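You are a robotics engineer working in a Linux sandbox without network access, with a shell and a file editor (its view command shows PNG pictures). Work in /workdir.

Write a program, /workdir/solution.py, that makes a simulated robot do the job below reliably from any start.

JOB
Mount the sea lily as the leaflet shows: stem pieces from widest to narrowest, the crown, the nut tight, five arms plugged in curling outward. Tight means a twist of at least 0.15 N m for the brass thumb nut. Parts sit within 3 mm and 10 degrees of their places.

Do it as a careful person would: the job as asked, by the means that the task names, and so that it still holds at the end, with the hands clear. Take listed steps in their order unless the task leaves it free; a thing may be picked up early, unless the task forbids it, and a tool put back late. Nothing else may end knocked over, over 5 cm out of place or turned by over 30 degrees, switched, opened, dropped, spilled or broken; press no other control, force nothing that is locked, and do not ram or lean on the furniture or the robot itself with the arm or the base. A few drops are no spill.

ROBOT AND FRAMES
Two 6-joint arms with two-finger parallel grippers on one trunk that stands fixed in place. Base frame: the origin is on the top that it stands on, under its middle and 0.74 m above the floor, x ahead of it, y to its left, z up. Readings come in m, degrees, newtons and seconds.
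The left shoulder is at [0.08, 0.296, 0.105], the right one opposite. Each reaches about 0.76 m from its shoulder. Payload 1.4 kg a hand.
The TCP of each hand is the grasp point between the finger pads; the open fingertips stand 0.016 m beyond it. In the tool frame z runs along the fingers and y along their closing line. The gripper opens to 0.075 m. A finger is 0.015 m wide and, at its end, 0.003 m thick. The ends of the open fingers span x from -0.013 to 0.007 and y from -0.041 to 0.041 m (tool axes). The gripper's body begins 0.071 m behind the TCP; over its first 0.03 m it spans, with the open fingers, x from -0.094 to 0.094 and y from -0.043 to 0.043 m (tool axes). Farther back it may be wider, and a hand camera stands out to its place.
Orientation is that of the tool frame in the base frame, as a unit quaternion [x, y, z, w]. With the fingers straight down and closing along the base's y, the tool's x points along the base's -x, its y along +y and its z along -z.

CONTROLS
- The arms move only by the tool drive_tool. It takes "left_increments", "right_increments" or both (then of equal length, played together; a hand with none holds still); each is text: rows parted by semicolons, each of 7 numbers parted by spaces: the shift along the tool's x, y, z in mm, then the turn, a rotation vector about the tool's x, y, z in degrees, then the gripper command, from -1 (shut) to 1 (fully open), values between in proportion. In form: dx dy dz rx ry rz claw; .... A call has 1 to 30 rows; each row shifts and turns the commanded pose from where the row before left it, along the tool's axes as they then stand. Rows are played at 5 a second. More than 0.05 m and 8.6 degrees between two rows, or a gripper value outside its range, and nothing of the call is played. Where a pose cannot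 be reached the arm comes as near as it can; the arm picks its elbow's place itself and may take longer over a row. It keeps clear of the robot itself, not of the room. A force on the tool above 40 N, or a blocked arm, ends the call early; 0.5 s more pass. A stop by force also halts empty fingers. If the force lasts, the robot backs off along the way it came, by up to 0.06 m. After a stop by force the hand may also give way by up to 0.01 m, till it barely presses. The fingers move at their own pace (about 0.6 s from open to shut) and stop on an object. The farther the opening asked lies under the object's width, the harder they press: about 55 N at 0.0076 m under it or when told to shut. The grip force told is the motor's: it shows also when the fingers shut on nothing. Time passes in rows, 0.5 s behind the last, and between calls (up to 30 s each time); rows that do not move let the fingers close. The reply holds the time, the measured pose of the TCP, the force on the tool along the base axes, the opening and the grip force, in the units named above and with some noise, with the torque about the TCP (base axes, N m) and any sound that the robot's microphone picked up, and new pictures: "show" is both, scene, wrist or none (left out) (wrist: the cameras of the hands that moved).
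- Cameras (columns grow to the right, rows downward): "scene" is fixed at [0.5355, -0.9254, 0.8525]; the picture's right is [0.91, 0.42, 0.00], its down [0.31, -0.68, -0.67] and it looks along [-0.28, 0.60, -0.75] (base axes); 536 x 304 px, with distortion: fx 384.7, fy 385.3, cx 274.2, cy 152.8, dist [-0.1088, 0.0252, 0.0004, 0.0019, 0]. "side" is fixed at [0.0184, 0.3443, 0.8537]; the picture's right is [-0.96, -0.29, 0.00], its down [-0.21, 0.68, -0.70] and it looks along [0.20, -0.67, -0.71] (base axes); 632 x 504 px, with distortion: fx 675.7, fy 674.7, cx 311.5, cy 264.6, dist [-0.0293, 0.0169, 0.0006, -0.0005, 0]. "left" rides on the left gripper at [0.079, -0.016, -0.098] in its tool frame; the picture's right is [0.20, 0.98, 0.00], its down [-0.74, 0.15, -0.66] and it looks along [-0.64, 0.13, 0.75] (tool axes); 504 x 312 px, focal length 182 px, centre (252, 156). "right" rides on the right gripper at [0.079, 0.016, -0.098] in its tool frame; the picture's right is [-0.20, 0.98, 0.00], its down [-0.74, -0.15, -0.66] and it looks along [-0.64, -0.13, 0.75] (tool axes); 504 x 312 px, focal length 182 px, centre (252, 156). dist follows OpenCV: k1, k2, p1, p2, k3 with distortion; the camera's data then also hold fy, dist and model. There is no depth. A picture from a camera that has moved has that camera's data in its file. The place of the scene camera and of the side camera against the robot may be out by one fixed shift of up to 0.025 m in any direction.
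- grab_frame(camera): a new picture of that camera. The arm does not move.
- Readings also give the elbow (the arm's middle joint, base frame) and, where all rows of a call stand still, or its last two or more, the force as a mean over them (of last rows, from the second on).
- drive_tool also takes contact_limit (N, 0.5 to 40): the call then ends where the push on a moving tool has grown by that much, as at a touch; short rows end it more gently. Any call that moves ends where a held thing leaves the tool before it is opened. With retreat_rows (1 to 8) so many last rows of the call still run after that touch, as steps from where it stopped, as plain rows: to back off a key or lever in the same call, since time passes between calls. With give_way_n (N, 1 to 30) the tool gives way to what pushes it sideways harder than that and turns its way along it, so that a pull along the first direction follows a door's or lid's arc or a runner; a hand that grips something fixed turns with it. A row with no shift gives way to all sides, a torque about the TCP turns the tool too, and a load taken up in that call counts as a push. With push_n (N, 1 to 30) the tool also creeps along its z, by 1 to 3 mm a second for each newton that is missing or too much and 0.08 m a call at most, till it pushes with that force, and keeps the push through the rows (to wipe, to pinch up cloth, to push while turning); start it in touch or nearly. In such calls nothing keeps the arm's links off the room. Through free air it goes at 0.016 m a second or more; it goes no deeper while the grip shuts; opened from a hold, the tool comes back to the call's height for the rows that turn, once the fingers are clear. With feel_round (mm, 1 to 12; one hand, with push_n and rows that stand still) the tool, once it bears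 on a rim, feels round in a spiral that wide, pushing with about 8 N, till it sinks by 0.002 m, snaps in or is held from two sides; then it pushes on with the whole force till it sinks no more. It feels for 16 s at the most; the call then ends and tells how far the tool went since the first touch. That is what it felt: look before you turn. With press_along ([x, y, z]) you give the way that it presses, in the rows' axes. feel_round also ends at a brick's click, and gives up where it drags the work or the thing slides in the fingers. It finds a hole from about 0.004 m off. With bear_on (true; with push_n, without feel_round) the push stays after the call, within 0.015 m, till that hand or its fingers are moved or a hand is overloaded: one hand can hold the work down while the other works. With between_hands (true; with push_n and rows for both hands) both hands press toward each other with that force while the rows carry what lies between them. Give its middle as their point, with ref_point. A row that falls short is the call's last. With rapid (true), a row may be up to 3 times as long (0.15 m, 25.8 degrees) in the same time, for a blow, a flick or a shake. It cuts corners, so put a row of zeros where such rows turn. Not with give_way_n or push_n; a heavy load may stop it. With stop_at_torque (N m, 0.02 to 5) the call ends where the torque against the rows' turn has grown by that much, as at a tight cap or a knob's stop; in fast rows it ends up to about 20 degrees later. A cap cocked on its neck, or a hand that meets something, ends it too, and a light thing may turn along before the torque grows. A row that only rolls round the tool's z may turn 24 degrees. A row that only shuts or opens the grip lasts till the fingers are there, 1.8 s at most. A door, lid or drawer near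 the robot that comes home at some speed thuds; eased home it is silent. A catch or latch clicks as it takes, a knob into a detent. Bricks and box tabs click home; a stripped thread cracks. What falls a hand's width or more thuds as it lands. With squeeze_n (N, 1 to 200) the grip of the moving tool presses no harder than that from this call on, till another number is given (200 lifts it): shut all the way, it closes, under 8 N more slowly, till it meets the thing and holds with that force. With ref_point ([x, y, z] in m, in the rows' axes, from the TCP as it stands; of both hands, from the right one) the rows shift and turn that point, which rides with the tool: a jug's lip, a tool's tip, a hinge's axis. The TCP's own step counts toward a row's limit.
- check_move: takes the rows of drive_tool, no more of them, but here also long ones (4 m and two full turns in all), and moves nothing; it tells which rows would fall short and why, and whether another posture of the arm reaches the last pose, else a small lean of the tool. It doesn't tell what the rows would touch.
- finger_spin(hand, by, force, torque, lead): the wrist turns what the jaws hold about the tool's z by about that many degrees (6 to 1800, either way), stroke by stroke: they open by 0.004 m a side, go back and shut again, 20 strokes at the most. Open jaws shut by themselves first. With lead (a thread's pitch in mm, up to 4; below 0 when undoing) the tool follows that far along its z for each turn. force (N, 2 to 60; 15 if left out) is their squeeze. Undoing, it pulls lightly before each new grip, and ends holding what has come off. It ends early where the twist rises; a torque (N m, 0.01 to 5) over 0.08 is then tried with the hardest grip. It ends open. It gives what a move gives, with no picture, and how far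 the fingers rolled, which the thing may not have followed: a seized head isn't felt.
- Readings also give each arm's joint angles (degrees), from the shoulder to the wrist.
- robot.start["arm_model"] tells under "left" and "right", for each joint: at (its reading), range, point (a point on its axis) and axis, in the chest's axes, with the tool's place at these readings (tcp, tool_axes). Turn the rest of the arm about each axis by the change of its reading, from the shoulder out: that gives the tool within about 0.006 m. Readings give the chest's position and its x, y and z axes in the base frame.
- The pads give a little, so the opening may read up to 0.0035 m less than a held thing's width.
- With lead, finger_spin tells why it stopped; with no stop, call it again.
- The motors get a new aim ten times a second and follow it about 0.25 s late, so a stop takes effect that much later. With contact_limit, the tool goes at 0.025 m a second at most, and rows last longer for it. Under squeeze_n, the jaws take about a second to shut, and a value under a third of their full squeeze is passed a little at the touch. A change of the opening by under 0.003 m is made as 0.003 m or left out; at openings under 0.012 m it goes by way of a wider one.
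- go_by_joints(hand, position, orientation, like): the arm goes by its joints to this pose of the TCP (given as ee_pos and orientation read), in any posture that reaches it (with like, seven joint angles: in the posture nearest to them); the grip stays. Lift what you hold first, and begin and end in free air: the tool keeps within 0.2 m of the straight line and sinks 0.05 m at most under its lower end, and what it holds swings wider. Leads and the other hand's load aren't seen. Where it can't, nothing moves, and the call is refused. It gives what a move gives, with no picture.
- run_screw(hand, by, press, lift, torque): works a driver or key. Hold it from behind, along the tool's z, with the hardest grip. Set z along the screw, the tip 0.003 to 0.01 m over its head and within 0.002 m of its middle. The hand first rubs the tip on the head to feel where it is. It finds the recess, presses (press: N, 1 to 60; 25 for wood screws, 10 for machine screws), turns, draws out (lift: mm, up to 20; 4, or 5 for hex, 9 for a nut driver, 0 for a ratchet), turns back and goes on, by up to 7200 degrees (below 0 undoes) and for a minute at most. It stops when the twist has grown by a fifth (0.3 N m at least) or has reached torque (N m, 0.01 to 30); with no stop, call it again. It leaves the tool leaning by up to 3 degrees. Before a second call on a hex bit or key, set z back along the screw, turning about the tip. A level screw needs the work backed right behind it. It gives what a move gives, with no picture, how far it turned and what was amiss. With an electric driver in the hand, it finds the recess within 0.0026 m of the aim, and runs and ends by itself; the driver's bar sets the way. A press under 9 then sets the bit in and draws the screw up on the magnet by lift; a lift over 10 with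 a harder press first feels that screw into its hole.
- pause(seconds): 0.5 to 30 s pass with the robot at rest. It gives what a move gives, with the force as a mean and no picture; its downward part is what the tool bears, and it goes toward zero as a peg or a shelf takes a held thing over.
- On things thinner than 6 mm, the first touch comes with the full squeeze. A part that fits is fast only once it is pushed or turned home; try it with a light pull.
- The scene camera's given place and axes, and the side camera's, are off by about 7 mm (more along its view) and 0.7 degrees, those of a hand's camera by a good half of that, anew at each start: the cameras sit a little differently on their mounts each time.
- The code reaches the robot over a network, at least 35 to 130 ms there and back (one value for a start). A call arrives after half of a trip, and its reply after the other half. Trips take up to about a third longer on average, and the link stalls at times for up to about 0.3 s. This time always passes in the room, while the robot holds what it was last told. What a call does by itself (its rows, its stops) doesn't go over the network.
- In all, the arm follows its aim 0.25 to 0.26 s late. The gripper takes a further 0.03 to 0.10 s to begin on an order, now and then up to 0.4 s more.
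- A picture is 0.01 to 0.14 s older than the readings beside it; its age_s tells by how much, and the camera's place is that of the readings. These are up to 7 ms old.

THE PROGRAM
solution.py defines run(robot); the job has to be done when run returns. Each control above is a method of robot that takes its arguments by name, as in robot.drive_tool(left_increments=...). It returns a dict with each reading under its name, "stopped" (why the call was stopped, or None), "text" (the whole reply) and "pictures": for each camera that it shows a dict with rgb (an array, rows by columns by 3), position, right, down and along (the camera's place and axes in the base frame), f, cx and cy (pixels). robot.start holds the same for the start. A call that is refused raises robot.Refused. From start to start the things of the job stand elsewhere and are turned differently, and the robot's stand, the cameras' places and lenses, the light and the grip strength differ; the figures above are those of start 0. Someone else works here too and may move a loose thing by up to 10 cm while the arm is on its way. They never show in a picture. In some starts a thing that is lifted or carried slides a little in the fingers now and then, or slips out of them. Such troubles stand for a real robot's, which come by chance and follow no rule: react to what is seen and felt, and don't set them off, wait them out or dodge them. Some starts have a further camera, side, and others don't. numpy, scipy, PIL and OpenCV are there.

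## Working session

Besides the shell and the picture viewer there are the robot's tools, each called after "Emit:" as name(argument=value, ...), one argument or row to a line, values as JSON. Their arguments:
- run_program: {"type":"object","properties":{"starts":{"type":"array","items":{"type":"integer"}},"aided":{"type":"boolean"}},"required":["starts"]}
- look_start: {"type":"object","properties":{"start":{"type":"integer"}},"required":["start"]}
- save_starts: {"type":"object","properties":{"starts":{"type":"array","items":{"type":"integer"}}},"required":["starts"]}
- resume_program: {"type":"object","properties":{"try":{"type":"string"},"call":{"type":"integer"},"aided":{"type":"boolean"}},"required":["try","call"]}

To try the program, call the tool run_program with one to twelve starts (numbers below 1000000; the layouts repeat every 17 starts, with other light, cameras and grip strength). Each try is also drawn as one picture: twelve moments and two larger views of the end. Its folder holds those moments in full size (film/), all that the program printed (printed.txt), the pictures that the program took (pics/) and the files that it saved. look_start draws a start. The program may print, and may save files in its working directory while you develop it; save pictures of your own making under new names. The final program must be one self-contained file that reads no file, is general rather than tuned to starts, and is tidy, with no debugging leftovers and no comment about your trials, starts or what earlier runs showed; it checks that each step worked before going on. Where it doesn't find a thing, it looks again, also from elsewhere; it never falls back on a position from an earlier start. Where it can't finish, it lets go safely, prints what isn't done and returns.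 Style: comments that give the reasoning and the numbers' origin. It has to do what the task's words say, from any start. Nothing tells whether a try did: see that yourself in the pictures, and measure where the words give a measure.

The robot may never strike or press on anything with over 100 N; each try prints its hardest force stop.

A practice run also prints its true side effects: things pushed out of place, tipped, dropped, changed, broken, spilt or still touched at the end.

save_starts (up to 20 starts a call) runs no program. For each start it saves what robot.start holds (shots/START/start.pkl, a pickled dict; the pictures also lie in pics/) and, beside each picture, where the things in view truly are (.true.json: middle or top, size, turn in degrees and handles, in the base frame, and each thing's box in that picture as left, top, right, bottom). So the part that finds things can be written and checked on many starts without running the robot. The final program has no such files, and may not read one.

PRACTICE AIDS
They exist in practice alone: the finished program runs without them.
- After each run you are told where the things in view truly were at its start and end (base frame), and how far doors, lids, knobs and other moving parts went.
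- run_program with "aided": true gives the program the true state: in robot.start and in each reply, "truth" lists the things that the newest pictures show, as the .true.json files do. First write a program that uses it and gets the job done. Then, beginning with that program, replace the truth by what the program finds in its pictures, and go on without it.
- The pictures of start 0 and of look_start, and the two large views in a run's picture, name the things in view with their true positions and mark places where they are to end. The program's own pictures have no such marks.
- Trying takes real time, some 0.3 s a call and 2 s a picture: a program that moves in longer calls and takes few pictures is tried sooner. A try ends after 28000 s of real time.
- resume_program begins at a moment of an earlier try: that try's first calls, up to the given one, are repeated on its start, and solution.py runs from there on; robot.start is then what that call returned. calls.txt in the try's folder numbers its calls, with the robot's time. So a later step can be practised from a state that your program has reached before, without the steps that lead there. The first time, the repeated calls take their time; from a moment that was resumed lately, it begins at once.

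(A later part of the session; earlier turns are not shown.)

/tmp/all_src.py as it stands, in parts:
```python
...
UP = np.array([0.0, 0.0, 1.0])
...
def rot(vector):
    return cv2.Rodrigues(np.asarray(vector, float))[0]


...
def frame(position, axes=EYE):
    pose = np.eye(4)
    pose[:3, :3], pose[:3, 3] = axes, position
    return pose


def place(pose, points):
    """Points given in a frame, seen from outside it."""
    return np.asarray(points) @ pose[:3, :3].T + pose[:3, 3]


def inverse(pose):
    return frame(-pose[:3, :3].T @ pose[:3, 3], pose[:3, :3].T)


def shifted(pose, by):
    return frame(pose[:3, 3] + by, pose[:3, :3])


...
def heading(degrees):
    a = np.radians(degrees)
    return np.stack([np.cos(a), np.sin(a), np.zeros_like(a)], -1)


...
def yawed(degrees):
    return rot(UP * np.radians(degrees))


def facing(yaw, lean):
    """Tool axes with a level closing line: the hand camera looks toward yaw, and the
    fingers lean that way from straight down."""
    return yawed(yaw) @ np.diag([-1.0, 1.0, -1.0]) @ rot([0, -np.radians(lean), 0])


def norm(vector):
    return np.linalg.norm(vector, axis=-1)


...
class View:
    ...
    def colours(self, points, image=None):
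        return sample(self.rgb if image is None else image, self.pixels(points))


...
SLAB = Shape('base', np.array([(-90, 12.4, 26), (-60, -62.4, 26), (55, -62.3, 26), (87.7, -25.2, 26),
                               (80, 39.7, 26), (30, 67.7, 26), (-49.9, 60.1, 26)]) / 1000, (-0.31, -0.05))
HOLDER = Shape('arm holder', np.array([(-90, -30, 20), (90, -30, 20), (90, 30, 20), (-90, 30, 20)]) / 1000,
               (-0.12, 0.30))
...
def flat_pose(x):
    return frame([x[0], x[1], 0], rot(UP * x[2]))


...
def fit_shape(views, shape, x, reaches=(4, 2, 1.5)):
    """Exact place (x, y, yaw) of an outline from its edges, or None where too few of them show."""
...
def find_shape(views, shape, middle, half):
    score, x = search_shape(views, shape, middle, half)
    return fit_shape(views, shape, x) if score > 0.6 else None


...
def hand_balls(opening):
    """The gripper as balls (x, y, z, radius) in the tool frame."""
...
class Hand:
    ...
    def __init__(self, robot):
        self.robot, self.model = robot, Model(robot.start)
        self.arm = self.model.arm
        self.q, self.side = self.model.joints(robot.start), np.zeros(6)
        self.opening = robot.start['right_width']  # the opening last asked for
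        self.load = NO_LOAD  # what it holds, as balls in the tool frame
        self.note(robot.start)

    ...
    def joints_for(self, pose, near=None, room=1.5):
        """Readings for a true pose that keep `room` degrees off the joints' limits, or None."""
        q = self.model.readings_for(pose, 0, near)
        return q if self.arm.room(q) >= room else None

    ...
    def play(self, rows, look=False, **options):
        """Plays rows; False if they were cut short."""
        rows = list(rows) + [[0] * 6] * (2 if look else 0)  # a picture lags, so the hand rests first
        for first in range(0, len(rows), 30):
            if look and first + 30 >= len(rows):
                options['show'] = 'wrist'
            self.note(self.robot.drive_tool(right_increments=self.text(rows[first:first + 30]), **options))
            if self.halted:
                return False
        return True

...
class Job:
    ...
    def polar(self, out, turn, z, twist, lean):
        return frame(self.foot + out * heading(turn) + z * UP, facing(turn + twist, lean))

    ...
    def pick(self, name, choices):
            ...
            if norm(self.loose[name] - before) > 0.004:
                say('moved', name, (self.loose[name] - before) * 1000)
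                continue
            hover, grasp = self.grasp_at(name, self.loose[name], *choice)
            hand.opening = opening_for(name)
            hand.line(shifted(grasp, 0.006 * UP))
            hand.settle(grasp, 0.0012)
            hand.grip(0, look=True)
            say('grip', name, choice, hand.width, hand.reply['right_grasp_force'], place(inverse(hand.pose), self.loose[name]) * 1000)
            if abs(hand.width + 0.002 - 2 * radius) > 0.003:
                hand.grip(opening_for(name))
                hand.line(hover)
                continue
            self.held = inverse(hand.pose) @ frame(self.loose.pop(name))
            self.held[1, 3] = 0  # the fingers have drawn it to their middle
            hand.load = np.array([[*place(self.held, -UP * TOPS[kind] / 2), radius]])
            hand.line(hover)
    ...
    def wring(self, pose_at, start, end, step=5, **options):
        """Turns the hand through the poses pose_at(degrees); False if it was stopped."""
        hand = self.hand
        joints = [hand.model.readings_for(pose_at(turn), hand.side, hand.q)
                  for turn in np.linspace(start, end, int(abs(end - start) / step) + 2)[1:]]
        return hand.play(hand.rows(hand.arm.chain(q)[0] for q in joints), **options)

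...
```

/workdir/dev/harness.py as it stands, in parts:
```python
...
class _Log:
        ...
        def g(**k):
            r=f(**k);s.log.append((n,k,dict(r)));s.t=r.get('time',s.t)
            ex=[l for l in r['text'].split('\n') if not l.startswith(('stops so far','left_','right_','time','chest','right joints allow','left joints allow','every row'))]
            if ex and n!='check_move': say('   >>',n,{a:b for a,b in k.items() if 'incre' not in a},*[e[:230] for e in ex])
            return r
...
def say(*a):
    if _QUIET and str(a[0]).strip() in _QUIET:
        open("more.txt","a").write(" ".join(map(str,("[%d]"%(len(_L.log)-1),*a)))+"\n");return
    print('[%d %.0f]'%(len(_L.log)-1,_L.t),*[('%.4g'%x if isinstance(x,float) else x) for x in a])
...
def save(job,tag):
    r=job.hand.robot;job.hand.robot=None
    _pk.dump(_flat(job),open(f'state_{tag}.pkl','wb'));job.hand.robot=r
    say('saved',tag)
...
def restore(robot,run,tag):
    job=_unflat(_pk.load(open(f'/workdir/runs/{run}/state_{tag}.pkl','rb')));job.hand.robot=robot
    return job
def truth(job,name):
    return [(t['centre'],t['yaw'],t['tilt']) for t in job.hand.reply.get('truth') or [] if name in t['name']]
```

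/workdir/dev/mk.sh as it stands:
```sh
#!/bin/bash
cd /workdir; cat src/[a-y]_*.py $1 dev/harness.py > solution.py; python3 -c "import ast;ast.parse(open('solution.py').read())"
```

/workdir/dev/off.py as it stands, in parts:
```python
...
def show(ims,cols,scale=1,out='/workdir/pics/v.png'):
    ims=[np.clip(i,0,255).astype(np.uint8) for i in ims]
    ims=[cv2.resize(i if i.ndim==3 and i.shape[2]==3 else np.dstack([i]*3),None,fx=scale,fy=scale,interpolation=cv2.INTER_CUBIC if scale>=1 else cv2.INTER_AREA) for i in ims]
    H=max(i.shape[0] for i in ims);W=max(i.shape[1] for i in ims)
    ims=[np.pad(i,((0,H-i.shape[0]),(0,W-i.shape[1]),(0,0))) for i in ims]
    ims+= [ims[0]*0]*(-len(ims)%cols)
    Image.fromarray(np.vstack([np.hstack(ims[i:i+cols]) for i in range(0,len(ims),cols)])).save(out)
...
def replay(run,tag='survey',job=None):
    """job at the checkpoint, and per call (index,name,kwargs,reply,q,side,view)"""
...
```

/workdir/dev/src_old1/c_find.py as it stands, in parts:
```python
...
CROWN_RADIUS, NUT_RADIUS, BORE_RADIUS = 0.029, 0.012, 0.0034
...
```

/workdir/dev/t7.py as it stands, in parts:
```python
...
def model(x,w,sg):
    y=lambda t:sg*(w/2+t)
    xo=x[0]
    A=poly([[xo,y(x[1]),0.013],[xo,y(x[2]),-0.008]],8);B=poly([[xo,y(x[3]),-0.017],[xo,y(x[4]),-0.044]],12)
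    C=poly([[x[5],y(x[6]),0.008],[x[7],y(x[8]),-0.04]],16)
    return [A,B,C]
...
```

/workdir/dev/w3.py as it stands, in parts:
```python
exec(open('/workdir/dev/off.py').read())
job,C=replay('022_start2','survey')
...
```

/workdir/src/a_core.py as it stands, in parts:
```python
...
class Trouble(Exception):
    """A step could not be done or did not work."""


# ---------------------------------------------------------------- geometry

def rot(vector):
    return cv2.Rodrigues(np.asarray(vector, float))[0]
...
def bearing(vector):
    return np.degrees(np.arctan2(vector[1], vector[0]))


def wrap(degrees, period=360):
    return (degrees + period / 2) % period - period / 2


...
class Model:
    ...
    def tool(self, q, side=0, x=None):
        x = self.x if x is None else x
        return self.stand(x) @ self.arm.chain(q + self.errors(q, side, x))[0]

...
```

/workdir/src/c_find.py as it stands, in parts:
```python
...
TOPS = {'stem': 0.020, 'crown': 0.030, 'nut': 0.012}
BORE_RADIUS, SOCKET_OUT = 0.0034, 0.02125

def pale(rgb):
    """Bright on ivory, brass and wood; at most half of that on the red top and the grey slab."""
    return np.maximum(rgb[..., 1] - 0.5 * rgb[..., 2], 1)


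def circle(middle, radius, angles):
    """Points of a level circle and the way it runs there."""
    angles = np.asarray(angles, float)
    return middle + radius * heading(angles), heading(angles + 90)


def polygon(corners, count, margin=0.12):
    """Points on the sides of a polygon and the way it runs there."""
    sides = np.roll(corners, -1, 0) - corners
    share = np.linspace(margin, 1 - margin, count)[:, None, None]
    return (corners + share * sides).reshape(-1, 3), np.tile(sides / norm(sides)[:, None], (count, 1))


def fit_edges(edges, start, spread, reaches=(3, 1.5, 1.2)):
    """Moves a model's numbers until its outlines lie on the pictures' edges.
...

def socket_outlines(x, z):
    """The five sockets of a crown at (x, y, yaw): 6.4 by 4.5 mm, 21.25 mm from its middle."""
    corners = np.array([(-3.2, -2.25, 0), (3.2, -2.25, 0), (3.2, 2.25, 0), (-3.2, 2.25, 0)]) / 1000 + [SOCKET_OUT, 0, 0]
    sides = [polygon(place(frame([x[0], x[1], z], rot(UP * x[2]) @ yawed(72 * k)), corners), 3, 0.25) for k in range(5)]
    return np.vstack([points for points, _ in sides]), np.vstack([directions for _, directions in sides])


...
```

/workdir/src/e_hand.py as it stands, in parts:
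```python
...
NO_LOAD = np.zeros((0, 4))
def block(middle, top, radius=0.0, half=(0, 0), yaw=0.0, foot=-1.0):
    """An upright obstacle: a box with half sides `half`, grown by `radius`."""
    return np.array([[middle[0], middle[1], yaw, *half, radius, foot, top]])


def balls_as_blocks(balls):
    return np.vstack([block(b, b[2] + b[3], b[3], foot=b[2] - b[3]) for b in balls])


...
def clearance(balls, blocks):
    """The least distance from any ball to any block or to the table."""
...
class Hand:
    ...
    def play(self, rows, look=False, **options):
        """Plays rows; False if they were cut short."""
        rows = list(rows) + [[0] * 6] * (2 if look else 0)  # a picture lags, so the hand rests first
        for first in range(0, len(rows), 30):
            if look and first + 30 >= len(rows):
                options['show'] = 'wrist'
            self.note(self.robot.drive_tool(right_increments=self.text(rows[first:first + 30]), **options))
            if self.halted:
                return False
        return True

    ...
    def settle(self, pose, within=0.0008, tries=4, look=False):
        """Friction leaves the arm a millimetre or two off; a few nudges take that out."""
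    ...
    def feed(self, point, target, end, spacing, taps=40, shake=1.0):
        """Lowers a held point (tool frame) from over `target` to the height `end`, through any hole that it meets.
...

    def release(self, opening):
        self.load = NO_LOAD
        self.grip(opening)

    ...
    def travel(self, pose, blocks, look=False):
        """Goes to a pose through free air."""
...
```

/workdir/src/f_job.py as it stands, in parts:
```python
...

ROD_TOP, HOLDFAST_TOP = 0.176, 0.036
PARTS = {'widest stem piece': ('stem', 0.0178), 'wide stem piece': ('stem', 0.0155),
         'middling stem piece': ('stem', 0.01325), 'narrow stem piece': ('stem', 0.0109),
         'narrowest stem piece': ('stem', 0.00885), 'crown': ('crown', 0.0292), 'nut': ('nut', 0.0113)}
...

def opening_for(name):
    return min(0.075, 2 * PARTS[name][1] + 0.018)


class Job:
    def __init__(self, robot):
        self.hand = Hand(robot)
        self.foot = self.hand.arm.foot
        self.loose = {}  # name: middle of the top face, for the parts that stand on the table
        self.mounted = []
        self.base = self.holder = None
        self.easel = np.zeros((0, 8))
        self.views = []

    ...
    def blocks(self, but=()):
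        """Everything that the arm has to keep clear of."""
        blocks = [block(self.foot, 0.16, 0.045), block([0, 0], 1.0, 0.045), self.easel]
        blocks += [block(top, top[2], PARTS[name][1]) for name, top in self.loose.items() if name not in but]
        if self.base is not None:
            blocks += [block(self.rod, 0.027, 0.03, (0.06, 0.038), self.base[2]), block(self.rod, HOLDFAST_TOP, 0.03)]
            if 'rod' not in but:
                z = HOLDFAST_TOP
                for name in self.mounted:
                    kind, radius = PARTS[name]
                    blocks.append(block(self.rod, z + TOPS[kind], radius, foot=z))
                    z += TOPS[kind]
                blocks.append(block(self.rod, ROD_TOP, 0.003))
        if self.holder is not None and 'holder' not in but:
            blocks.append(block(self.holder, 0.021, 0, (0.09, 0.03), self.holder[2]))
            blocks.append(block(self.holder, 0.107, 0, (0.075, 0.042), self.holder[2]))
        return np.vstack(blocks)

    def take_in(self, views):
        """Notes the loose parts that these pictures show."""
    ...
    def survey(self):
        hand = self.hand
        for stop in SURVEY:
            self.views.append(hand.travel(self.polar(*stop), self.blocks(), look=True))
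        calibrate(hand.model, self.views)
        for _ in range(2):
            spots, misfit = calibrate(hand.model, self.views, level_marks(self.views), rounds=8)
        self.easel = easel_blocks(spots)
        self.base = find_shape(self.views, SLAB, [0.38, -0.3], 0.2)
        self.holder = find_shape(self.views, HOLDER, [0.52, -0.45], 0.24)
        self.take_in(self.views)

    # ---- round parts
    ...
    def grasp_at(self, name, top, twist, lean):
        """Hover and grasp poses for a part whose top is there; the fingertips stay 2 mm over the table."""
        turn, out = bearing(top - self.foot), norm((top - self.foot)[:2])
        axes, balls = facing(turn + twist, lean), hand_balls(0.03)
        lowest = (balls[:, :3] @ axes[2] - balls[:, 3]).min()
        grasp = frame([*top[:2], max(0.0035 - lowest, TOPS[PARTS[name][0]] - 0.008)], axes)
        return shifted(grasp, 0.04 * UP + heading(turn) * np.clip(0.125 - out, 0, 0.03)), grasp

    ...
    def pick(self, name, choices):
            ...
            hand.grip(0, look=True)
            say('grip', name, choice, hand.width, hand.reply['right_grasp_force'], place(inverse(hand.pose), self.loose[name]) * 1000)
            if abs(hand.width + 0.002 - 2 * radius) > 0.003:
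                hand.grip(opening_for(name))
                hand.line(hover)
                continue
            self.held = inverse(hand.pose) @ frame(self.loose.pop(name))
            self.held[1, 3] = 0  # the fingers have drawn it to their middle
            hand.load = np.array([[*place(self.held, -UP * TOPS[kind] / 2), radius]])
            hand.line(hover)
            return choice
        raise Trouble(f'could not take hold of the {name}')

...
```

View /workdir/pics/v.png

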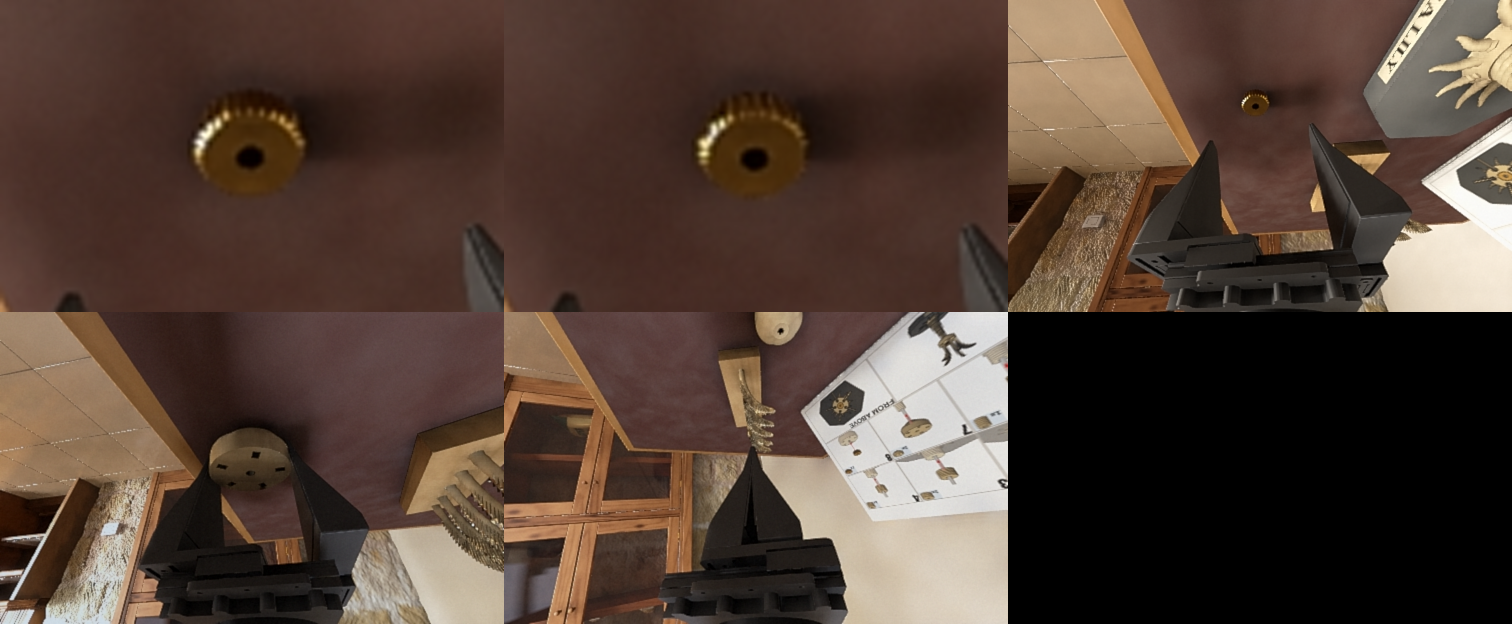

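```bash
cd /workdir && grep grip runs/022_start5/more.txt runs/022_start0/more.txt | cut -c1-130; cat > dev/w4.py <<'E'
exec(open('/workdir/dev/off.py').read())
job,C=replay('022_start5','survey');hand=job.hand
print(np.degrees(hand.arm.limits).T)
for i in range(22,27): print(i,C[i]['r']['right_width'],C[i]['r']['right_grasp_force'],C[i]['pose'][:3,3]*1000,C[i]['r']['time'],len(C[i]['k']['right_increments'].split(';')))
for z in (0.012,0.03):
  for r in (0.14,0.18,0.22,0.26,0.3,0.35,0.4,0.45,0.5):
    o=[]
    for tw in (0,30,60,90,110):
        ok=[l for l in range(-90,95,5) if hand.joints_for(job.polar(r,0,z,tw,l),room=3) is not None]
        o.append('%d..%d'%(min(ok),max(ok)) if ok else '-')
    print(z,r,o)
E
python3 dev/w4.py
```

```text
runs/022_start5/more.txt:[24] grip widest stem piece (-40, 16) 0.0336 56.8 [-0.15 -0.37 -1.57]
runs/022_start5/more.txt:[117] grip wide stem piece (0, 16) 0.0302 57.1 [-0.89 -0.13 -2.75]
runs/022_start0/more.txt:[24] grip widest stem piece (-40, 14) 0.0336 54.8 [-0.51 -0.28 -2.04]
runs/022_start0/more.txt:[48] grip wide stem piece (0, 14) 0.0297 55.0 [-0.2  -0.28 -3.22]
runs/022_start0/more.txt:[67] grip middling stem piece (-40, 14) 0.0245 54.9 [-0.44  0.13 -2.7 ]
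runs/022_start0/more.txt:[92] grip narrow stem piece (-40, 14) 0.021 55.1 [-0.53 -0.59 -2.32]
runs/022_start0/more.txt:[117] grip narrowest stem piece (0, 14) 0.0168 55.2 [-0.38 -0.24 -2.46]
runs/022_start0/more.txt:[132] grip crown (0, 16) 0.057 54.9 [-2.35 -0.04 -7.65]
[[-148.  -88.    2.  -88.    2. -118.]
 [ 173.  118.  175.   88.  178.  118.]]
22 0.0539 0.0 [ 161.26 -345.5    16.4 ] 62.9 6
23 0.0539 0.0 [ 162.3  -345.22   18.42] 64.7 6
24 0.0336 56.8 [ 162.52 -345.19   18.45] 66.5 5
25 0.0 43.3 [ 175.15 -350.99   57.02] 68.4 3
26 0.0 44.0 [ 379.72 -358.13  203.49] 72.9 19
0.012 0.14 ['-50..45', '-55..65', '-65..50', '-85..30', '-90..15']
0.012 0.18 ['-40..45', '-45..60', '-60..60', '-80..35', '-90..15']
0.012 0.22 ['-35..50', '-40..60', '-50..70', '-75..35', '-85..15']
0.012 0.26 ['-25..55', '-30..65', '-45..75', '-70..40', '-85..15']
0.012 0.3 ['-20..65', '-25..80', '-40..80', '-65..40', '-85..15']
0.012 0.35 ['-15..75', '-15..80', '-30..85', '-60..45', '-85..15']
0.012 0.4 ['-5..80', '-10..85', '-20..90', '-55..50', '-85..15']
0.012 0.45 ['0..85', '0..85', '-5..90', '-45..45', '-85..15']
0.012 0.5 ['10..85', '10..90', '10..90', '-', '-85..5']
0.03 0.14 ['-45..50', '-50..65', '-60..50', '-80..30', '-90..15']
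0.03 0.18 ['-35..55', '-40..65', '-55..60', '-75..35', '-85..15']
0.03 0.22 ['-30..55', '-35..65', '-45..70', '-70..35', '-85..15']
0.03 0.26 ['-25..60', '-30..70', '-40..75', '-70..40', '-85..15']
0.03 0.3 ['-20..65', '-20..80', '-35..80', '-65..40', '-80..15']
0.03 0.35 ['-10..80', '-15..80', '-25..85', '-60..45', '-85..15']
0.03 0.4 ['-5..80', '-5..85', '-15..90', '-55..50', '-85..15']
0.03 0.45 ['5..85', '5..90', '0..90', '-40..40', '-85..15']
0.03 0.5 ['15..90', '15..90', '15..90', '-', '-85..0']
```

```bash
cd /workdir && cat > dev/w5.py <<'E'
exec(open('/workdir/dev/off.py').read())
from scipy.interpolate import PchipInterpolator as P
line=np.array([(0,0,4.3),(0.45,10,4),(1.3,20,3.7),(2.4,30,3.5),(4.1,40,3.3),(7.2,50,3.1),(12.9,60,3),(21.5,70,2.7),(33,78,2.5),(38,81,2)])
zz=np.arange(0,81,1.);B=P(line[:,1],line)(zz)/1000;A=np.c_[B[:,0]+0.035*B[:,1],0*zz,B[:,1],B[:,2]]
def arm(s): return np.c_[place(frame(0.02125*heading(s),yawed(s)),A[:,:3]),A[:,3]]
def cl(G,op,O):
    b=hand_balls(op);w=place(G,b[:,:3]);return (norm(w[:,None]-O[:,:3])-b[:,3:]-O[:,3]).min()*1000
for h in (25,32,40):
  for lean in (40,50,60):
    for ahead in (0,0.006):
      o=[]
      for d in (0,12,24,36):
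        t=A[h+4,:3]-A[h-4,:3];hd=heading(-d);a=-np.arctan2(np.cross(UP,hd)@t,t[2]);ax=rot(hd*a)@facing(-d,lean)
        G=frame(A[h,:3]-ax[:,2]*ahead,ax);L=place(inverse(G),A[:,:3])
        out=np.maximum.reduce([L[:,0]-0.006,L[:,2]-0.016,np.minimum((L[:,2]-0.018-L[:,0])*.707,1),0*zz])
        r=np.sqrt(np.maximum(A[:,3]**2-out**2,0));m=r>0
        pen=((L[:,1]+r)[m].max()-A[h,3])*1000
        G2=shifted(G,0.02125*heading(0))
        o.append('%4.1f a%3.0f n%3.0f/%3.0f'%(pen,np.degrees(a),cl(G2,0.018,arm(-72)),cl(G2,0.018,np.vstack([arm(s) for s in (72,144,-144)]))))
      print(h,lean,ahead,' | '.join(o))
E
python3 dev/w5.py
```

```text
25 40 0  0.2 a -0 n  1/  1 |  1.5 a -2 n  6/ -4 |  4.3 a -3 n  9/ -9 |  8.0 a -5 n 10/ -8
25 40 0.006  0.2 a -0 n  4/  4 |  0.9 a -2 n  8/ -2 |  2.7 a -3 n 10/ -6 |  5.2 a -5 n 11/-11
25 50 0  0.2 a -0 n  1/ -7 |  0.6 a -2 n  6/ -5 |  2.0 a -3 n  9/ -8 |  3.8 a -5 n 10/ -9
25 50 0.006  0.2 a -0 n  3/ -6 |  0.2 a -2 n  8/ -3 |  0.8 a -3 n 10/ -8 |  1.8 a -5 n 11/ -8
25 60 0  0.1 a -0 n  2/-12 |  0.1 a -2 n  6/-13 |  0.8 a -3 n  9/-10 |  1.6 a -5 n 10/ -9
25 60 0.006  0.1 a -0 n  3/-11 |  0.1 a -2 n  7/-11 |  0.2 a -3 n 10/ -9 |  0.5 a -5 n 11/-10
32 40 0  0.2 a -0 n  3/  3 |  1.4 a -2 n  8/ -1 |  3.9 a -4 n 11/ -6 |  7.4 a -6 n 11/ -5
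32 40 0.006  0.2 a -0 n  6/  6 |  0.8 a -2 n 10/  1 |  2.5 a -4 n 12/ -3 |  4.8 a -6 n 12/ -7
32 50 0  0.1 a -0 n  3/ -1 |  0.7 a -2 n  7/ -3 |  2.2 a -4 n 11/ -7 |  3.9 a -6 n 11/-11
32 50 0.006  0.1 a -0 n  5/  1 |  0.2 a -2 n  9/  0 |  1.0 a -4 n 11/ -7 |  2.1 a -6 n 12/-11
32 60 0  0.1 a -0 n  3/-13 |  0.3 a -2 n  7/-11 |  1.1 a -4 n 10/ -9 |  2.1 a -6 n 11/ -7
32 60 0.006  0.1 a -0 n  5/-10 |  0.1 a -2 n  9/-10 |  0.3 a -4 n 11/ -8 |  0.8 a -6 n 12/ -6
40 40 0  0.1 a -0 n  7/  7 |  1.2 a -3 n 11/  2 |  3.3 a -6 n 13/ -2 |  6.4 a -9 n 13/ -2
40 40 0.006  0.1 a -0 n  9/  9 |  0.7 a -3 n 12/  4 |  2.0 a -6 n 14/  0 |  3.9 a -9 n 14/ -3
40 50 0  0.1 a -0 n  6/  6 |  0.7 a -3 n 10/ -0 |  2.0 a -6 n 13/ -5 |  3.7 a -9 n 13/ -9
40 50 0.006  0.1 a -0 n  7/  7 |  0.3 a -3 n 12/  2 |  1.1 a -6 n 13/ -4 |  2.0 a -9 n 14/-10
40 60 0  0.1 a -0 n  5/ -7 |  0.5 a -3 n  9/ -5 |  1.3 a -6 n 12/ -7 |  2.3 a -9 n 13/-11
40 60 0.006  0.1 a -0 n  7/ -5 |  0.2 a -3 n 11/ -4 |  0.5 a -6 n 13/ -6 |  1.1 a -9 n 14/ -7
```

```bash
cd /workdir && cat > src/h_arms.py <<'E'

    # ---- the arms

    def stand_of(self, hole, holder=None):
        """The frame of the arm in a hole of the holder. Its peg has play, so it leans toward its curl."""
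        pose = flat_pose(self.holder if holder is None else holder)
        return pose @ frame([0.034 * (hole - 2), 0, 0.02], yawed(90) @ rot([0, np.radians(2.3), 0]))

    def socket_of(self, k):
        """The frame of an arm seated in a socket of the crown."""
        turn = np.degrees(self.crown[2]) + 72 * k
        return frame(np.r_[self.crown[:2], CROWN_TOP] + SOCKET_OUT * heading(turn), yawed(turn))

    def arm_grasp(self, stand, swing, lean):
        """A grasp on the stalk from behind the curl, `swing` degrees round from straight behind it."""
        low, high = place(stand, ARM[[6, 7], :3])
        turn = bearing(stand[:3, 0]) - swing
        tip = -np.arctan2(heading(turn + 90) @ (high - low), (high - low)[2])  # lays the pads along the stalk
        axes = rot(heading(turn) * tip) @ facing(turn, lean)
        return frame(0.8 * low + 0.2 * high - 0.005 * axes[:, 2], axes)

    def clear(self, poses, opening, blocks, margin=0.004, room=3):
        """Whether the empty hand can take these poses."""
        for pose in poses:
            q = self.hand.joints_for(pose, room=room)
            if q is None or clearance(self.hand.balls(q, opening, NO_LOAD) + [0, 0, margin, 0], blocks + RAISED * margin) < margin:
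                return False
        return True

    def arm_poses(self, grasp):
        return [shifted(grasp, -0.04 * grasp[:3, 2]), grasp, shifted(grasp, 0.035 * UP)]

    def choose_grasp(self, hole, swings, holder=None, room=3):
        for swing in swings:
            for lean in (42, 47, 37, 52) if abs(swing) < 10 else (55, 60):
                grasp = self.arm_grasp(self.stand_of(hole, holder), swing, lean)
                if self.clear(self.arm_poses(grasp), ARM_OPENING, self.blocks(but=['holder']), room=room):
                    return swing, lean
        return None

    def look_at_holder(self):
        hand, views = self.hand, []
        hand.opening = 0.075
        middle = np.r_[self.holder[:2], 0]
        turn, out = bearing(middle - self.foot), norm(middle - self.foot)
        for aside, twist in ((-14, 35), (-3, 5)):
            views.append(hand.travel(self.polar(out - 0.05, turn + aside, 0.16, twist, 30), self.blocks(), look=True))
        before = self.holder
        self.holder = find_shape(views, HOLDER, middle, 0.13)
        self.holder[2] = before[2] + wrap(self.holder[2] - before[2], np.pi)
        say('holder', (self.holder - before) * 1000)

    def move_holder(self, goals, wanted=lambda goal: True):
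        """Slides the holder over the table, by its near end, to the first of the goals that will do."""
        hand, start = self.hand, flat_pose(self.holder)
        others = self.blocks(but=['holder'])
        arms = np.vstack([others] + [balls_as_blocks(arm_balls(self.stand_of(hole))) for hole in self.waiting])
        grips = [start @ frame([along, 0, low_grip(facing(0, lean))], facing(0, lean))
                 for along in (-0.05, -0.07, -0.083) for lean in (15, 25, 33)]
        grips = [g for g in grips if self.clear([g, shifted(g, -0.04 * g[:3, 2])], 0.075, arms)]
        outline = np.array([(x, y, 0.02, 0) for x in np.linspace(-0.09, 0.09, 9) for y in (-0.03, 0.04)])
        for goal in goals if grips else ():
            stops = [flat_pose(x) for x in np.linspace(self.holder, goal, 7)]
            room = [clearance(np.c_[place(s, outline[:, :3]), outline[:, 3]], others) for s in stops]
            if min(room) < min(0.012, room[0] - 0.001) or not wanted(goal):
                continue
            grip = next((g for g in grips if self.clear([s @ inverse(start) @ g for s in stops], 0.075, others)), None)
            if grip is not None:
                break
        else:
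            return False
        say('drag', self.holder, goal, place(inverse(start), grip[:3, 3]), grip[2, 2])
        hand.opening = 0.075
        hand.travel(shifted(grip, -0.04 * grip[:3, 2]), self.blocks())
        hand.line(grip, 0.01)
        hand.settle(grip, 0.0015)
        hand.grip(0, look=True)
        say('grip holder', hand.width)
        held, first = inverse(start) @ hand.pose, self.holder
        steps = int(max(norm(goal[:2] - first[:2]) / 0.008, abs(goal[2] - first[2]) / 0.05)) + 1
        self.wring(lambda k: shifted(flat_pose(first + (goal - first) * k / steps) @ held, 0.002 * UP), 0, steps, 1)
        hand.settle(flat_pose(goal) @ held, 0.002, look=True)
        say('dragged', hand.width, hand.force, truth(self, 'holder'))
        self.holder = np.array(goal)
        hand.release(0.075)
        hand.line(shifted(hand.pose, -0.04 * hand.pose[:3, 2]))
        return True

    def draw_holder_near(self):
        moves = [(x, y, np.radians(a)) for x in np.arange(-0.22, 0.01, 0.02) for y in np.arange(-0.1, 0.07, 0.02)
                 for a in range(-60, 21, 10)]
        goals = [self.holder + move for move in sorted(moves, key=lambda m: norm(np.multiply(m, [1, 2, 0.15])))]
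        ends = {max(self.waiting), min(self.waiting)}
        return self.move_holder(goals, lambda goal: all(self.choose_grasp(hole, [0], goal, 7) for hole in ends))

    def look_at_crown(self):
        hand, turn = self.hand, bearing(self.rod - self.foot)
        hand.opening = ARM_OPENING
        poses = [frame(self.rod + 0.04 * heading(turn) + 0.275 * UP, facing(turn, lean)) for lean in range(24, 50, 3)]
        view = hand.travel(next(p for p in poses if hand.joints_for(p, room=3) is not None), self.blocks(), look=True)
        free = [k for k in range(5) if k not in self.plugged]
        crown, share = fit_crown(view, self.rod + CROWN_TOP * UP, None if self.crown is None else self.crown[2], free)
        say('crown', (crown[:2] - self.base[:2]) * 1000, np.degrees(crown[2]), share, truth(self, 'crown'))
        self.crown = crown

    def turn_crown(self, by):
        """Turns the crown clockwise, by its rim."""
        hand, turn = self.hand, bearing(self.rod - self.foot)

        def at(twist, back=0.008):
            axes = facing(turn + twist, 87)
            return frame(np.r_[self.crown[:2], 0.153] - axes[:, 2] * back, axes)

        hand.opening = 0.075
        hand.travel(at(by / 2, 0.07), self.blocks())
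        hand.line(at(by / 2), 0.008)
        hand.settle(at(by / 2), 0.001)
        hand.grip(0, squeeze_n=25, look=True)
        before = bearing(hand.pose[:3, 2])
        self.wring(at, by / 2, -by / 2, 3, look=True)
        say('turned', hand.width, hand.force, hand.reply['right_wrist_torque'], truth(self, 'crown'), truth(self, 'nut'), truth(self, 'base'))
        self.crown = self.crown + [0, 0, np.radians(wrap(bearing(hand.pose[:3, 2]) - before))]
        hand.release(0.075, squeeze_n=200)
        hand.line(at(-by / 2, 0.07), 0.01)

    def ready_socket(self):
        """A free socket that points away from the robot, since only there can an arm be held from behind."""
        for _ in range(5):
            self.look_at_crown()
            twists = {k: wrap(bearing(self.socket_of(k)[:3, 0]) - bearing(self.rod - self.foot))
                      for k in range(5) if k not in self.plugged}
            best = min(twists, key=lambda k: abs(twists[k]))
            if abs(twists[best]) < 38:
                return best
            self.turn_crown(min(80, min(twist % 360 for twist in twists.values())))
        raise Trouble('the crown does not turn')

    def take_arm(self, hole, swing, lean):
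        hand = self.hand
        hand.opening = ARM_OPENING
        view = hand.travel(self.arm_poses(self.arm_grasp(self.stand_of(hole), swing, lean))[0], self.blocks(), look=True)
        holder = fit_shape([view], HOLDER, self.holder)
        say('near holder', None if holder is None else (holder - self.holder) * 1000)
        stand = self.stand_of(hole)
        _, grasp, lifted = self.arm_poses(self.arm_grasp(stand, swing, lean))
        hand.line(grasp, 0.008)
        hand.settle(grasp, 0.0006, look=True)
        hand.grip(0, look=True)
        self.held = inverse(hand.pose) @ stand
        say('grip arm', hole, swing, lean, hand.width, self.held[:3, 3] * 1000)
        self.held[1, 3] = (inverse(grasp) @ stand)[1, 3]
        self.waiting.remove(hole)
        hand.hold(arm_balls(self.held))
        hand.line(shifted(hand.pose, 0.016 * stand[:3, 2]), 0.003, shake=0.5)
        hand.line(lifted, 0.01, look=True)

    def plug(self, k):
        hand, socket = self.hand, self.socket_of(k)

        def at(up):
            return shifted(socket, (0.012 + up) * UP) @ inverse(self.held)

        view = hand.travel(at(0.025), self.blocks(), look=True)
        base = fit_shape([view], SLAB, self.base)
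        say('over crown', hand.width, None if base is None else (base - self.base) * 1000, bearing(socket[:3, 0]) - bearing(self.rod - self.foot))
        hand.line(at(0.004), 0.008)
        hand.settle(at(0.003), 0.0006, look=True)
        tip = place(self.held, -0.012 * UP)
        if not hand.feed(tip, socket[:3, 3] + 0.003 * UP, CROWN_TOP - 0.007, 0.0005):
            raise Trouble('an arm does not go into its socket')
        hand.line(shifted(hand.model.tool(hand.aim, hand.side), -0.009 * UP), 0.002, onward=True, shake=0.6, look=True)
        say('in', (place(hand.pose, tip) - socket[:3, 3]) * 1000, hand.force)
        hand.line(shifted(hand.model.tool(hand.aim, hand.side), 0.004 * UP), onward=True)
        hand.release(ARM_OPENING)
        self.plugged.append(k)
        hand.line(shifted(hand.pose, 0.03 * UP - 0.03 * hand.pose[:3, 2]), 0.008, look=True)

    def plug_arms(self):
        if heading(np.degrees(self.holder[2])) @ (np.r_[self.holder[:2], 0] - self.foot) < 0:
            self.holder[2] += np.pi
        self.look_at_holder()
        home = self.holder.copy()
        while self.waiting:
            hole = self.waiting[0]
            choice = self.choose_grasp(hole, (0, 5))
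            if choice is None and self.draw_holder_near():
                self.look_at_holder()
                continue
            choice = choice or self.choose_grasp(hole, (10, 15, 20, 25, 30))
            if choice is None:
                raise Trouble('an arm is out of reach')
            k = self.ready_socket()
            self.take_arm(hole, *choice)
            self.plug(k)
            save(self, 'arm%d' % len(self.plugged))
        if norm(home - self.holder) > 0.005:
            self.move_holder([home])
        self.look_at_crown()
E
python3 - <<'E'
import re
p='/workdir/src/c_find.py';s=open(p).read()
i=s.index('def socket_outlines')
s=s[:i].rstrip('\n')+'''


def socket_outlines(x, z, sockets):
    """Sockets of a crown at (x, y, yaw): 6.4 by 4.5 mm, 21.25 mm from its middle."""
    corners = np.array([(-3.2, -2.25, 0), (3.2, -2.25, 0), (3.2, 2.25, 0), (-3.2, 2.25, 0)]) / 1000 + [SOCKET_OUT, 0, 0]
    sides = [polygon(place(frame([x[0], x[1], z], rot(UP * x[2]) @ yawed(72 * k)), corners), 4, 0.22) for k in sockets]
    return np.vstack([points for points, _ in sides]), np.vstack([directions for _, directions in sides])


def fit_crown(view, top, yaw, free):
    """(x, y, yaw of socket 0) of a crown whose top is near `top`, and the share of the free sockets' edges found."""
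    image, round_it = pale(view.rgb), np.arange(0, 360, 10)

    def rim(x):
        return view, view.rgb, *circle(np.r_[x[:2], top[2]], CROWN_RADIUS, round_it), 0

    middle = np.r_[fit_edges(lambda x: [rim(x)], top[:2], [0.002] * 2, (4, 2, 1.2))[0], top[2]]
    yaws = np.arange(0, 72.0) if yaw is None else np.degrees(yaw) + np.arange(-30.0, 31)
    spokes = heading(yaws[:, None] + 72 * np.array(free))

    def shade(out, aside=0.0):
        return np.log(np.maximum(view.colours(middle + out * spokes + aside * np.cross(UP, spokes), image)[..., 0], 1))

    dark = np.minimum(shade(SOCKET_OUT, 0.0048), shade(SOCKET_OUT, -0.0048))
    dark = np.clip(dark - (shade(SOCKET_OUT) + shade(SOCKET_OUT + 0.0015)) / 2, -0.1, 1).sum(1)
    x, _, good = fit_edges(lambda x: [(view, image, *socket_outlines(x, top[2], free), 0), rim(x)],
                           [*middle[:2], np.radians(yaws[gaussian_filter1d(dark, 2).argmax()])], [0.001, 0.001, 0.05],
                           (1.5, 1.2, 1.2))
    return x, good[:-len(round_it)].mean()

'''
s=s.replace("BORE_RADIUS, SOCKET_OUT = 0.0034, 0.02125","BORE_RADIUS, SOCKET_OUT, CROWN_RADIUS = 0.0034, 0.02125, 0.0292")
open(p,'w').write(s)
p='/workdir/src/f_job.py';s=open(p).read()
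s=s.replace("ROD_TOP, HOLDFAST_TOP = 0.176, 0.036\n","""ROD_TOP, CROWN_TOP, HOLDFAST_TOP = 0.176, 0.166, 0.036
# An arm as balls (x, y, z, radius) about the top of its peg; it curls toward x.
ARM = np.array([(0, 0, -9, 3), (0, 0, -4, 3), (0, 0, 0, 4.3), (0.45, 0, 10, 4), (1.3, 0, 20, 3.7), (2.4, 0, 30, 3.5),
                (4.1, 0, 40, 3.3), (7.2, 0, 50, 3.1), (12.9, 0, 60, 3), (21.5, 0, 70, 2.7), (33, 0, 78, 2.5),
                (38, 0, 81, 2)]) / 1000
ARM_OPENING = 0.02
RAISED = np.array([0, 0, 0, 0, 0, 0, 1, 1])
""")
s=s.replace("def opening_for(name):",'''def arm_balls(pose):
    return np.c_[place(pose, ARM[:, :3]), np.maximum(ARM[:, 3], 0.0045)]


def low_grip(axes):
    """The TCP's height at which the fingertips pass 3.5 mm over the table."""
    balls = hand_balls(0.03)
    return 0.0035 - (balls[:, :3] @ axes[2] - balls[:, 3]).min()


def opening_for(name):''')
s=s.replace("""        axes, balls = facing(turn + twist, lean), hand_balls(0.03)
        lowest = (balls[:, :3] @ axes[2] - balls[:, 3]).min()
        grasp = frame([*top[:2], max(0.0035 - lowest, TOPS[PARTS[name][0]] - 0.008)], axes)""","""        axes = facing(turn + twist, lean)
        grasp = frame([*top[:2], max(low_grip(axes), TOPS[PARTS[name][0]] - 0.008)], axes)""")
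s=s.replace("""            blocks.append(block(self.holder, 0.107, 0, (0.075, 0.042), self.holder[2]))
""","""            blocks += [balls_as_blocks(arm_balls(self.stand_of(hole))) for hole in self.waiting]
        blocks += [balls_as_blocks(arm_balls(self.socket_of(k))) for k in self.plugged]
""")
s=s.replace("        self.base = self.holder = None\n","        self.base = self.holder = self.crown = None\n        self.waiting, self.plugged = list(range(5)), []\n")
s=s.replace("            hand.load = np.array([[*place(self.held, -UP * TOPS[kind] / 2), radius]])","            hand.hold(np.array([[*place(self.held, -UP * TOPS[kind] / 2), radius]]))")
s=s.replace("""        self.take_in(self.views)
""","""        if heading(np.degrees(self.holder[2])) @ (np.r_[self.holder[:2], 0] - self.foot) < 0:
            self.holder[2] += np.pi
        self.take_in(self.views)
""")
open(p,'w').write(s)
p='/workdir/src/e_hand.py';s=open(p).read()
s=s.replace('''    def release(self, opening):
        self.load = NO_LOAD
        self.grip(opening)''','''    def hold(self, load):
        self.load, self.held_width = load, self.width

    def release(self, opening, **options):
        self.load = NO_LOAD
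        self.grip(opening, **options)''')
s=s.replace('''            if self.halted:
                return False
        return True''','''            if len(self.load) and self.width < 0.5 * self.held_width:
                self.load = NO_LOAD
                raise Slipped('a part slipped out of the fingers')
            if self.halted:
                return False
        return True''')
open(p,'w').write(s)
p='/workdir/src/a_core.py';s=open(p).read()
s=s.replace('''    """A step could not be done or did not work."""
''','''    """A step could not be done or did not work."""


class Slipped(Trouble):
    """The hand has lost what it held."""
''')
open(p,'w').write(s)
E
cat > dev/x9.py <<'E'

def run(robot):
    import os
    k=int(round(robot.start['time']))
    job=restore(robot,{772:'022_start1',904:'022_start3',882:'022_start4'}[min((772,904,882),key=lambda t:abs(t-k))],'tight');hand=job.hand
    job.crown=None;job.waiting,job.plugged=list(range(5)),[]
    job.plug_arms()
_QUIET=('tap','stroke','grip','down','saved')
E
dev/mk.sh dev/x9.py; tail -2 runs/022_start1/calls.txt | cut -c1-150
```

```text
321 771.3 s drive_tool
322 772.3 s drive_tool
```

Emit:
resume_program(
  try="022_start1",
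  call=322,
  aided=true,
)

```text
start 1: the program ran to its end; ended at 911 s after 61 calls; force stops 0; side effects: none; picture: runs/023_start1/film.png
truly, at the start (base frame, m): sea lily base middle [0.358, -0.306, 0.088], turned -45.0 degrees; widest stem piece middle [0.246, -0.226, 0.01], turned -60.0 degrees; wide stem piece middle [0.213, -0.091, 0.01], turned -57.0 degrees; middling stem piece middle [0.137, -0.18, 0.01], turned -26.0 degrees; narrow stem piece middle [0.184, -0.149, 0.01], turned -31.0 degrees; narrowest stem piece middle [0.331, -0.144, 0.01], turned -51.0 degrees; sea lily crown middle [0.357, -0.532, 0.015], turned -53.0 degrees; feathery arm middle [0.466, -0.42, 0.056], turned 53.0 degrees; feathery arm middle [0.493, -0.44, 0.056], turned 53.0 degrees; feathery arm middle [0.52, -0.46, 0.056], turned 53.0 degrees; feathery arm middle [0.547, -0.48, 0.056], turned 53.0 degrees; feathery arm middle [0.575, -0.501, 0.056], turned 53.0 degrees; brass thumb nut middle [0.304, -0.422, 0.006], turned -101.0 degrees; sea lily leaflet middle [0.49, -0.017, 0.133], turned -41.0 degrees; arm holder middle [0.509, -0.475, 0.011], turned -37.0 degrees
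truly, at the end (base frame, m): sea lily base middle [0.358, -0.306, 0.088], turned -45.0 degrees; widest stem piece middle [0.356, -0.308, 0.046], turned -85.0 degrees; wide stem piece middle [0.356, -0.308, 0.066], turned -115.0 degrees; middling stem piece middle [0.356, -0.307, 0.086], turned -52.0 degrees; narrow stem piece middle [0.356, -0.308, 0.106], turned -86.0 degrees; narrowest stem piece middle [0.357, -0.308, 0.126], turned -125.0 degrees; sea lily crown middle [0.356, -0.308, 0.151], turned -53.0 degrees; feathery arm middle [0.369, -0.346, 0.201], turned -71.0 degrees; feathery arm middle [0.396, -0.307, 0.201], turned 1.0 degrees; feathery arm middle [0.52, -0.461, 0.056], turned 54.0 degrees; feathery arm middle [0.548, -0.481, 0.056], turned 54.0 degrees; feathery arm middle [0.575, -0.501, 0.056], turned 54.0 degrees; brass thumb nut middle [0.356, -0.308, 0.172], turned -100.0 degrees; sea lily leaflet middle [0.49, -0.017, 0.133], turned -41.0 degrees; arm holder middle [0.51, -0.476, 0.011], turned -36.0 degrees
[2 780] holder [0.25 0.75 2.25]
[3 784] crown [0.62 0.32] 46.39 0.4875 [([0.357, -0.308, 0.151], -8.0, 0)]
[4 787] near holder [ 0.29  0.39 -4.09]
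[11 800] grip arm 0 0 42 0.0055 [32.98  1.08 33.25]
[14 810] over crown 0.0055 None -24.85
[23 827] in [ -0.31  -1.16 -10.25] [-1.49 -0.43  3.23]
[27 834] crown [ 0.3  -0.11] 45.35 0.25 [([0.357, -0.308, 0.151], -8.0, 0)]
[34 853] turned 0.0572 [-0.94 -3.21 -0.3 ] [0.04, -0.02, 0.09] [([0.356, -0.308, 0.151], -53.0, 0)] [([0.356, -0.308, 0.172], -100.0, 0)] [([0.358, -0.306, 0.088], -45.0, 0)]
[37 860] crown [0.11 0.12] 1.482 0.1719 [([0.356, -0.308, 0.151], -53.0, 0)]
[38 864] near holder [1.45 0.1  4.87]
[45 876] grip arm 1 0 42 0.0055 [32.41  1.35 32.04]
[48 887] over crown 0.0055 None 2.25
[57 904] in [  1.31  -0.55 -14.45] [-0.61  0.5   0.77]
[61 911] crown [0.12 0.64] 14.48 0 [([0.356, -0.308, 0.151], -53.0, 0)]
Traceback (most recent call last):
  File "solution.py", line 1470, in run
    try: _run(_L)
         ~~~~^^^^
  File "solution.py", line 1445, in run
    job.plug_arms()
    ~~~~~~~~~~~~~^^
  File "solution.py", line 1432, in plug_arms
    k = self.ready_socket()
  File "solution.py", line 1375, in ready_socket
    self.turn_crown(min(80, min(twist % 360 for twist in twists.values())))
    ~~~~~~~~~~~~~~~^^^^^^^^^^^^^^^^^^^^^^^^^^^^^^^^^^^^^^^^^^^^^^^^^^^^^^^^
  File "solution.py", line 1355, in turn_crown
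    hand.travel(at(by / 2, 0.07), self.blocks())
    ~~~~~~~~~~~^^^^^^^^^^^^^^^^^^^^^^^^^^^^^^^^^
  File "solution.py", line 919, in travel
    raise Trouble('found no clear way for the arm')
<run_path>.Trouble: found no clear way for the arm
```

```bash
cd /workdir && cat runs/023_start1/more.txt | sed 's/  */ /g' | cut -c1-110; cat > dev/w6.py <<'E'
exec(open('/workdir/dev/off.py').read())
job,C=replay('023_start1','arm2')
ims=[C[i]['v'].rgb for i in (1,2,4,10,11,13,14,16,26,27,37,61) if C[i]['v']]
show(ims,3,1)
E
python3 dev/w6.py
```

```text
[21] tap 0 [0. 0.] aim -6.0 [-0.17 -1.04 -5.31] [-0.4 0.1 -0.6]
[22] tap 0 [0. 0.] aim -12.0 [ -0.23 -0.87 -12.56] [-0.6 0.1 -0.2]
[26] saved arm1
[55] tap 0 [0. 0.] aim -6.0 [ 0.34 -0.44 -4.98] [-0.7 -0.1 -1.6]
[56] tap 0 [0. 0.] aim -12.0 [ 1.1 0.21 -11.75] [ 0. -0.4 0.5]
[60] saved arm2
```

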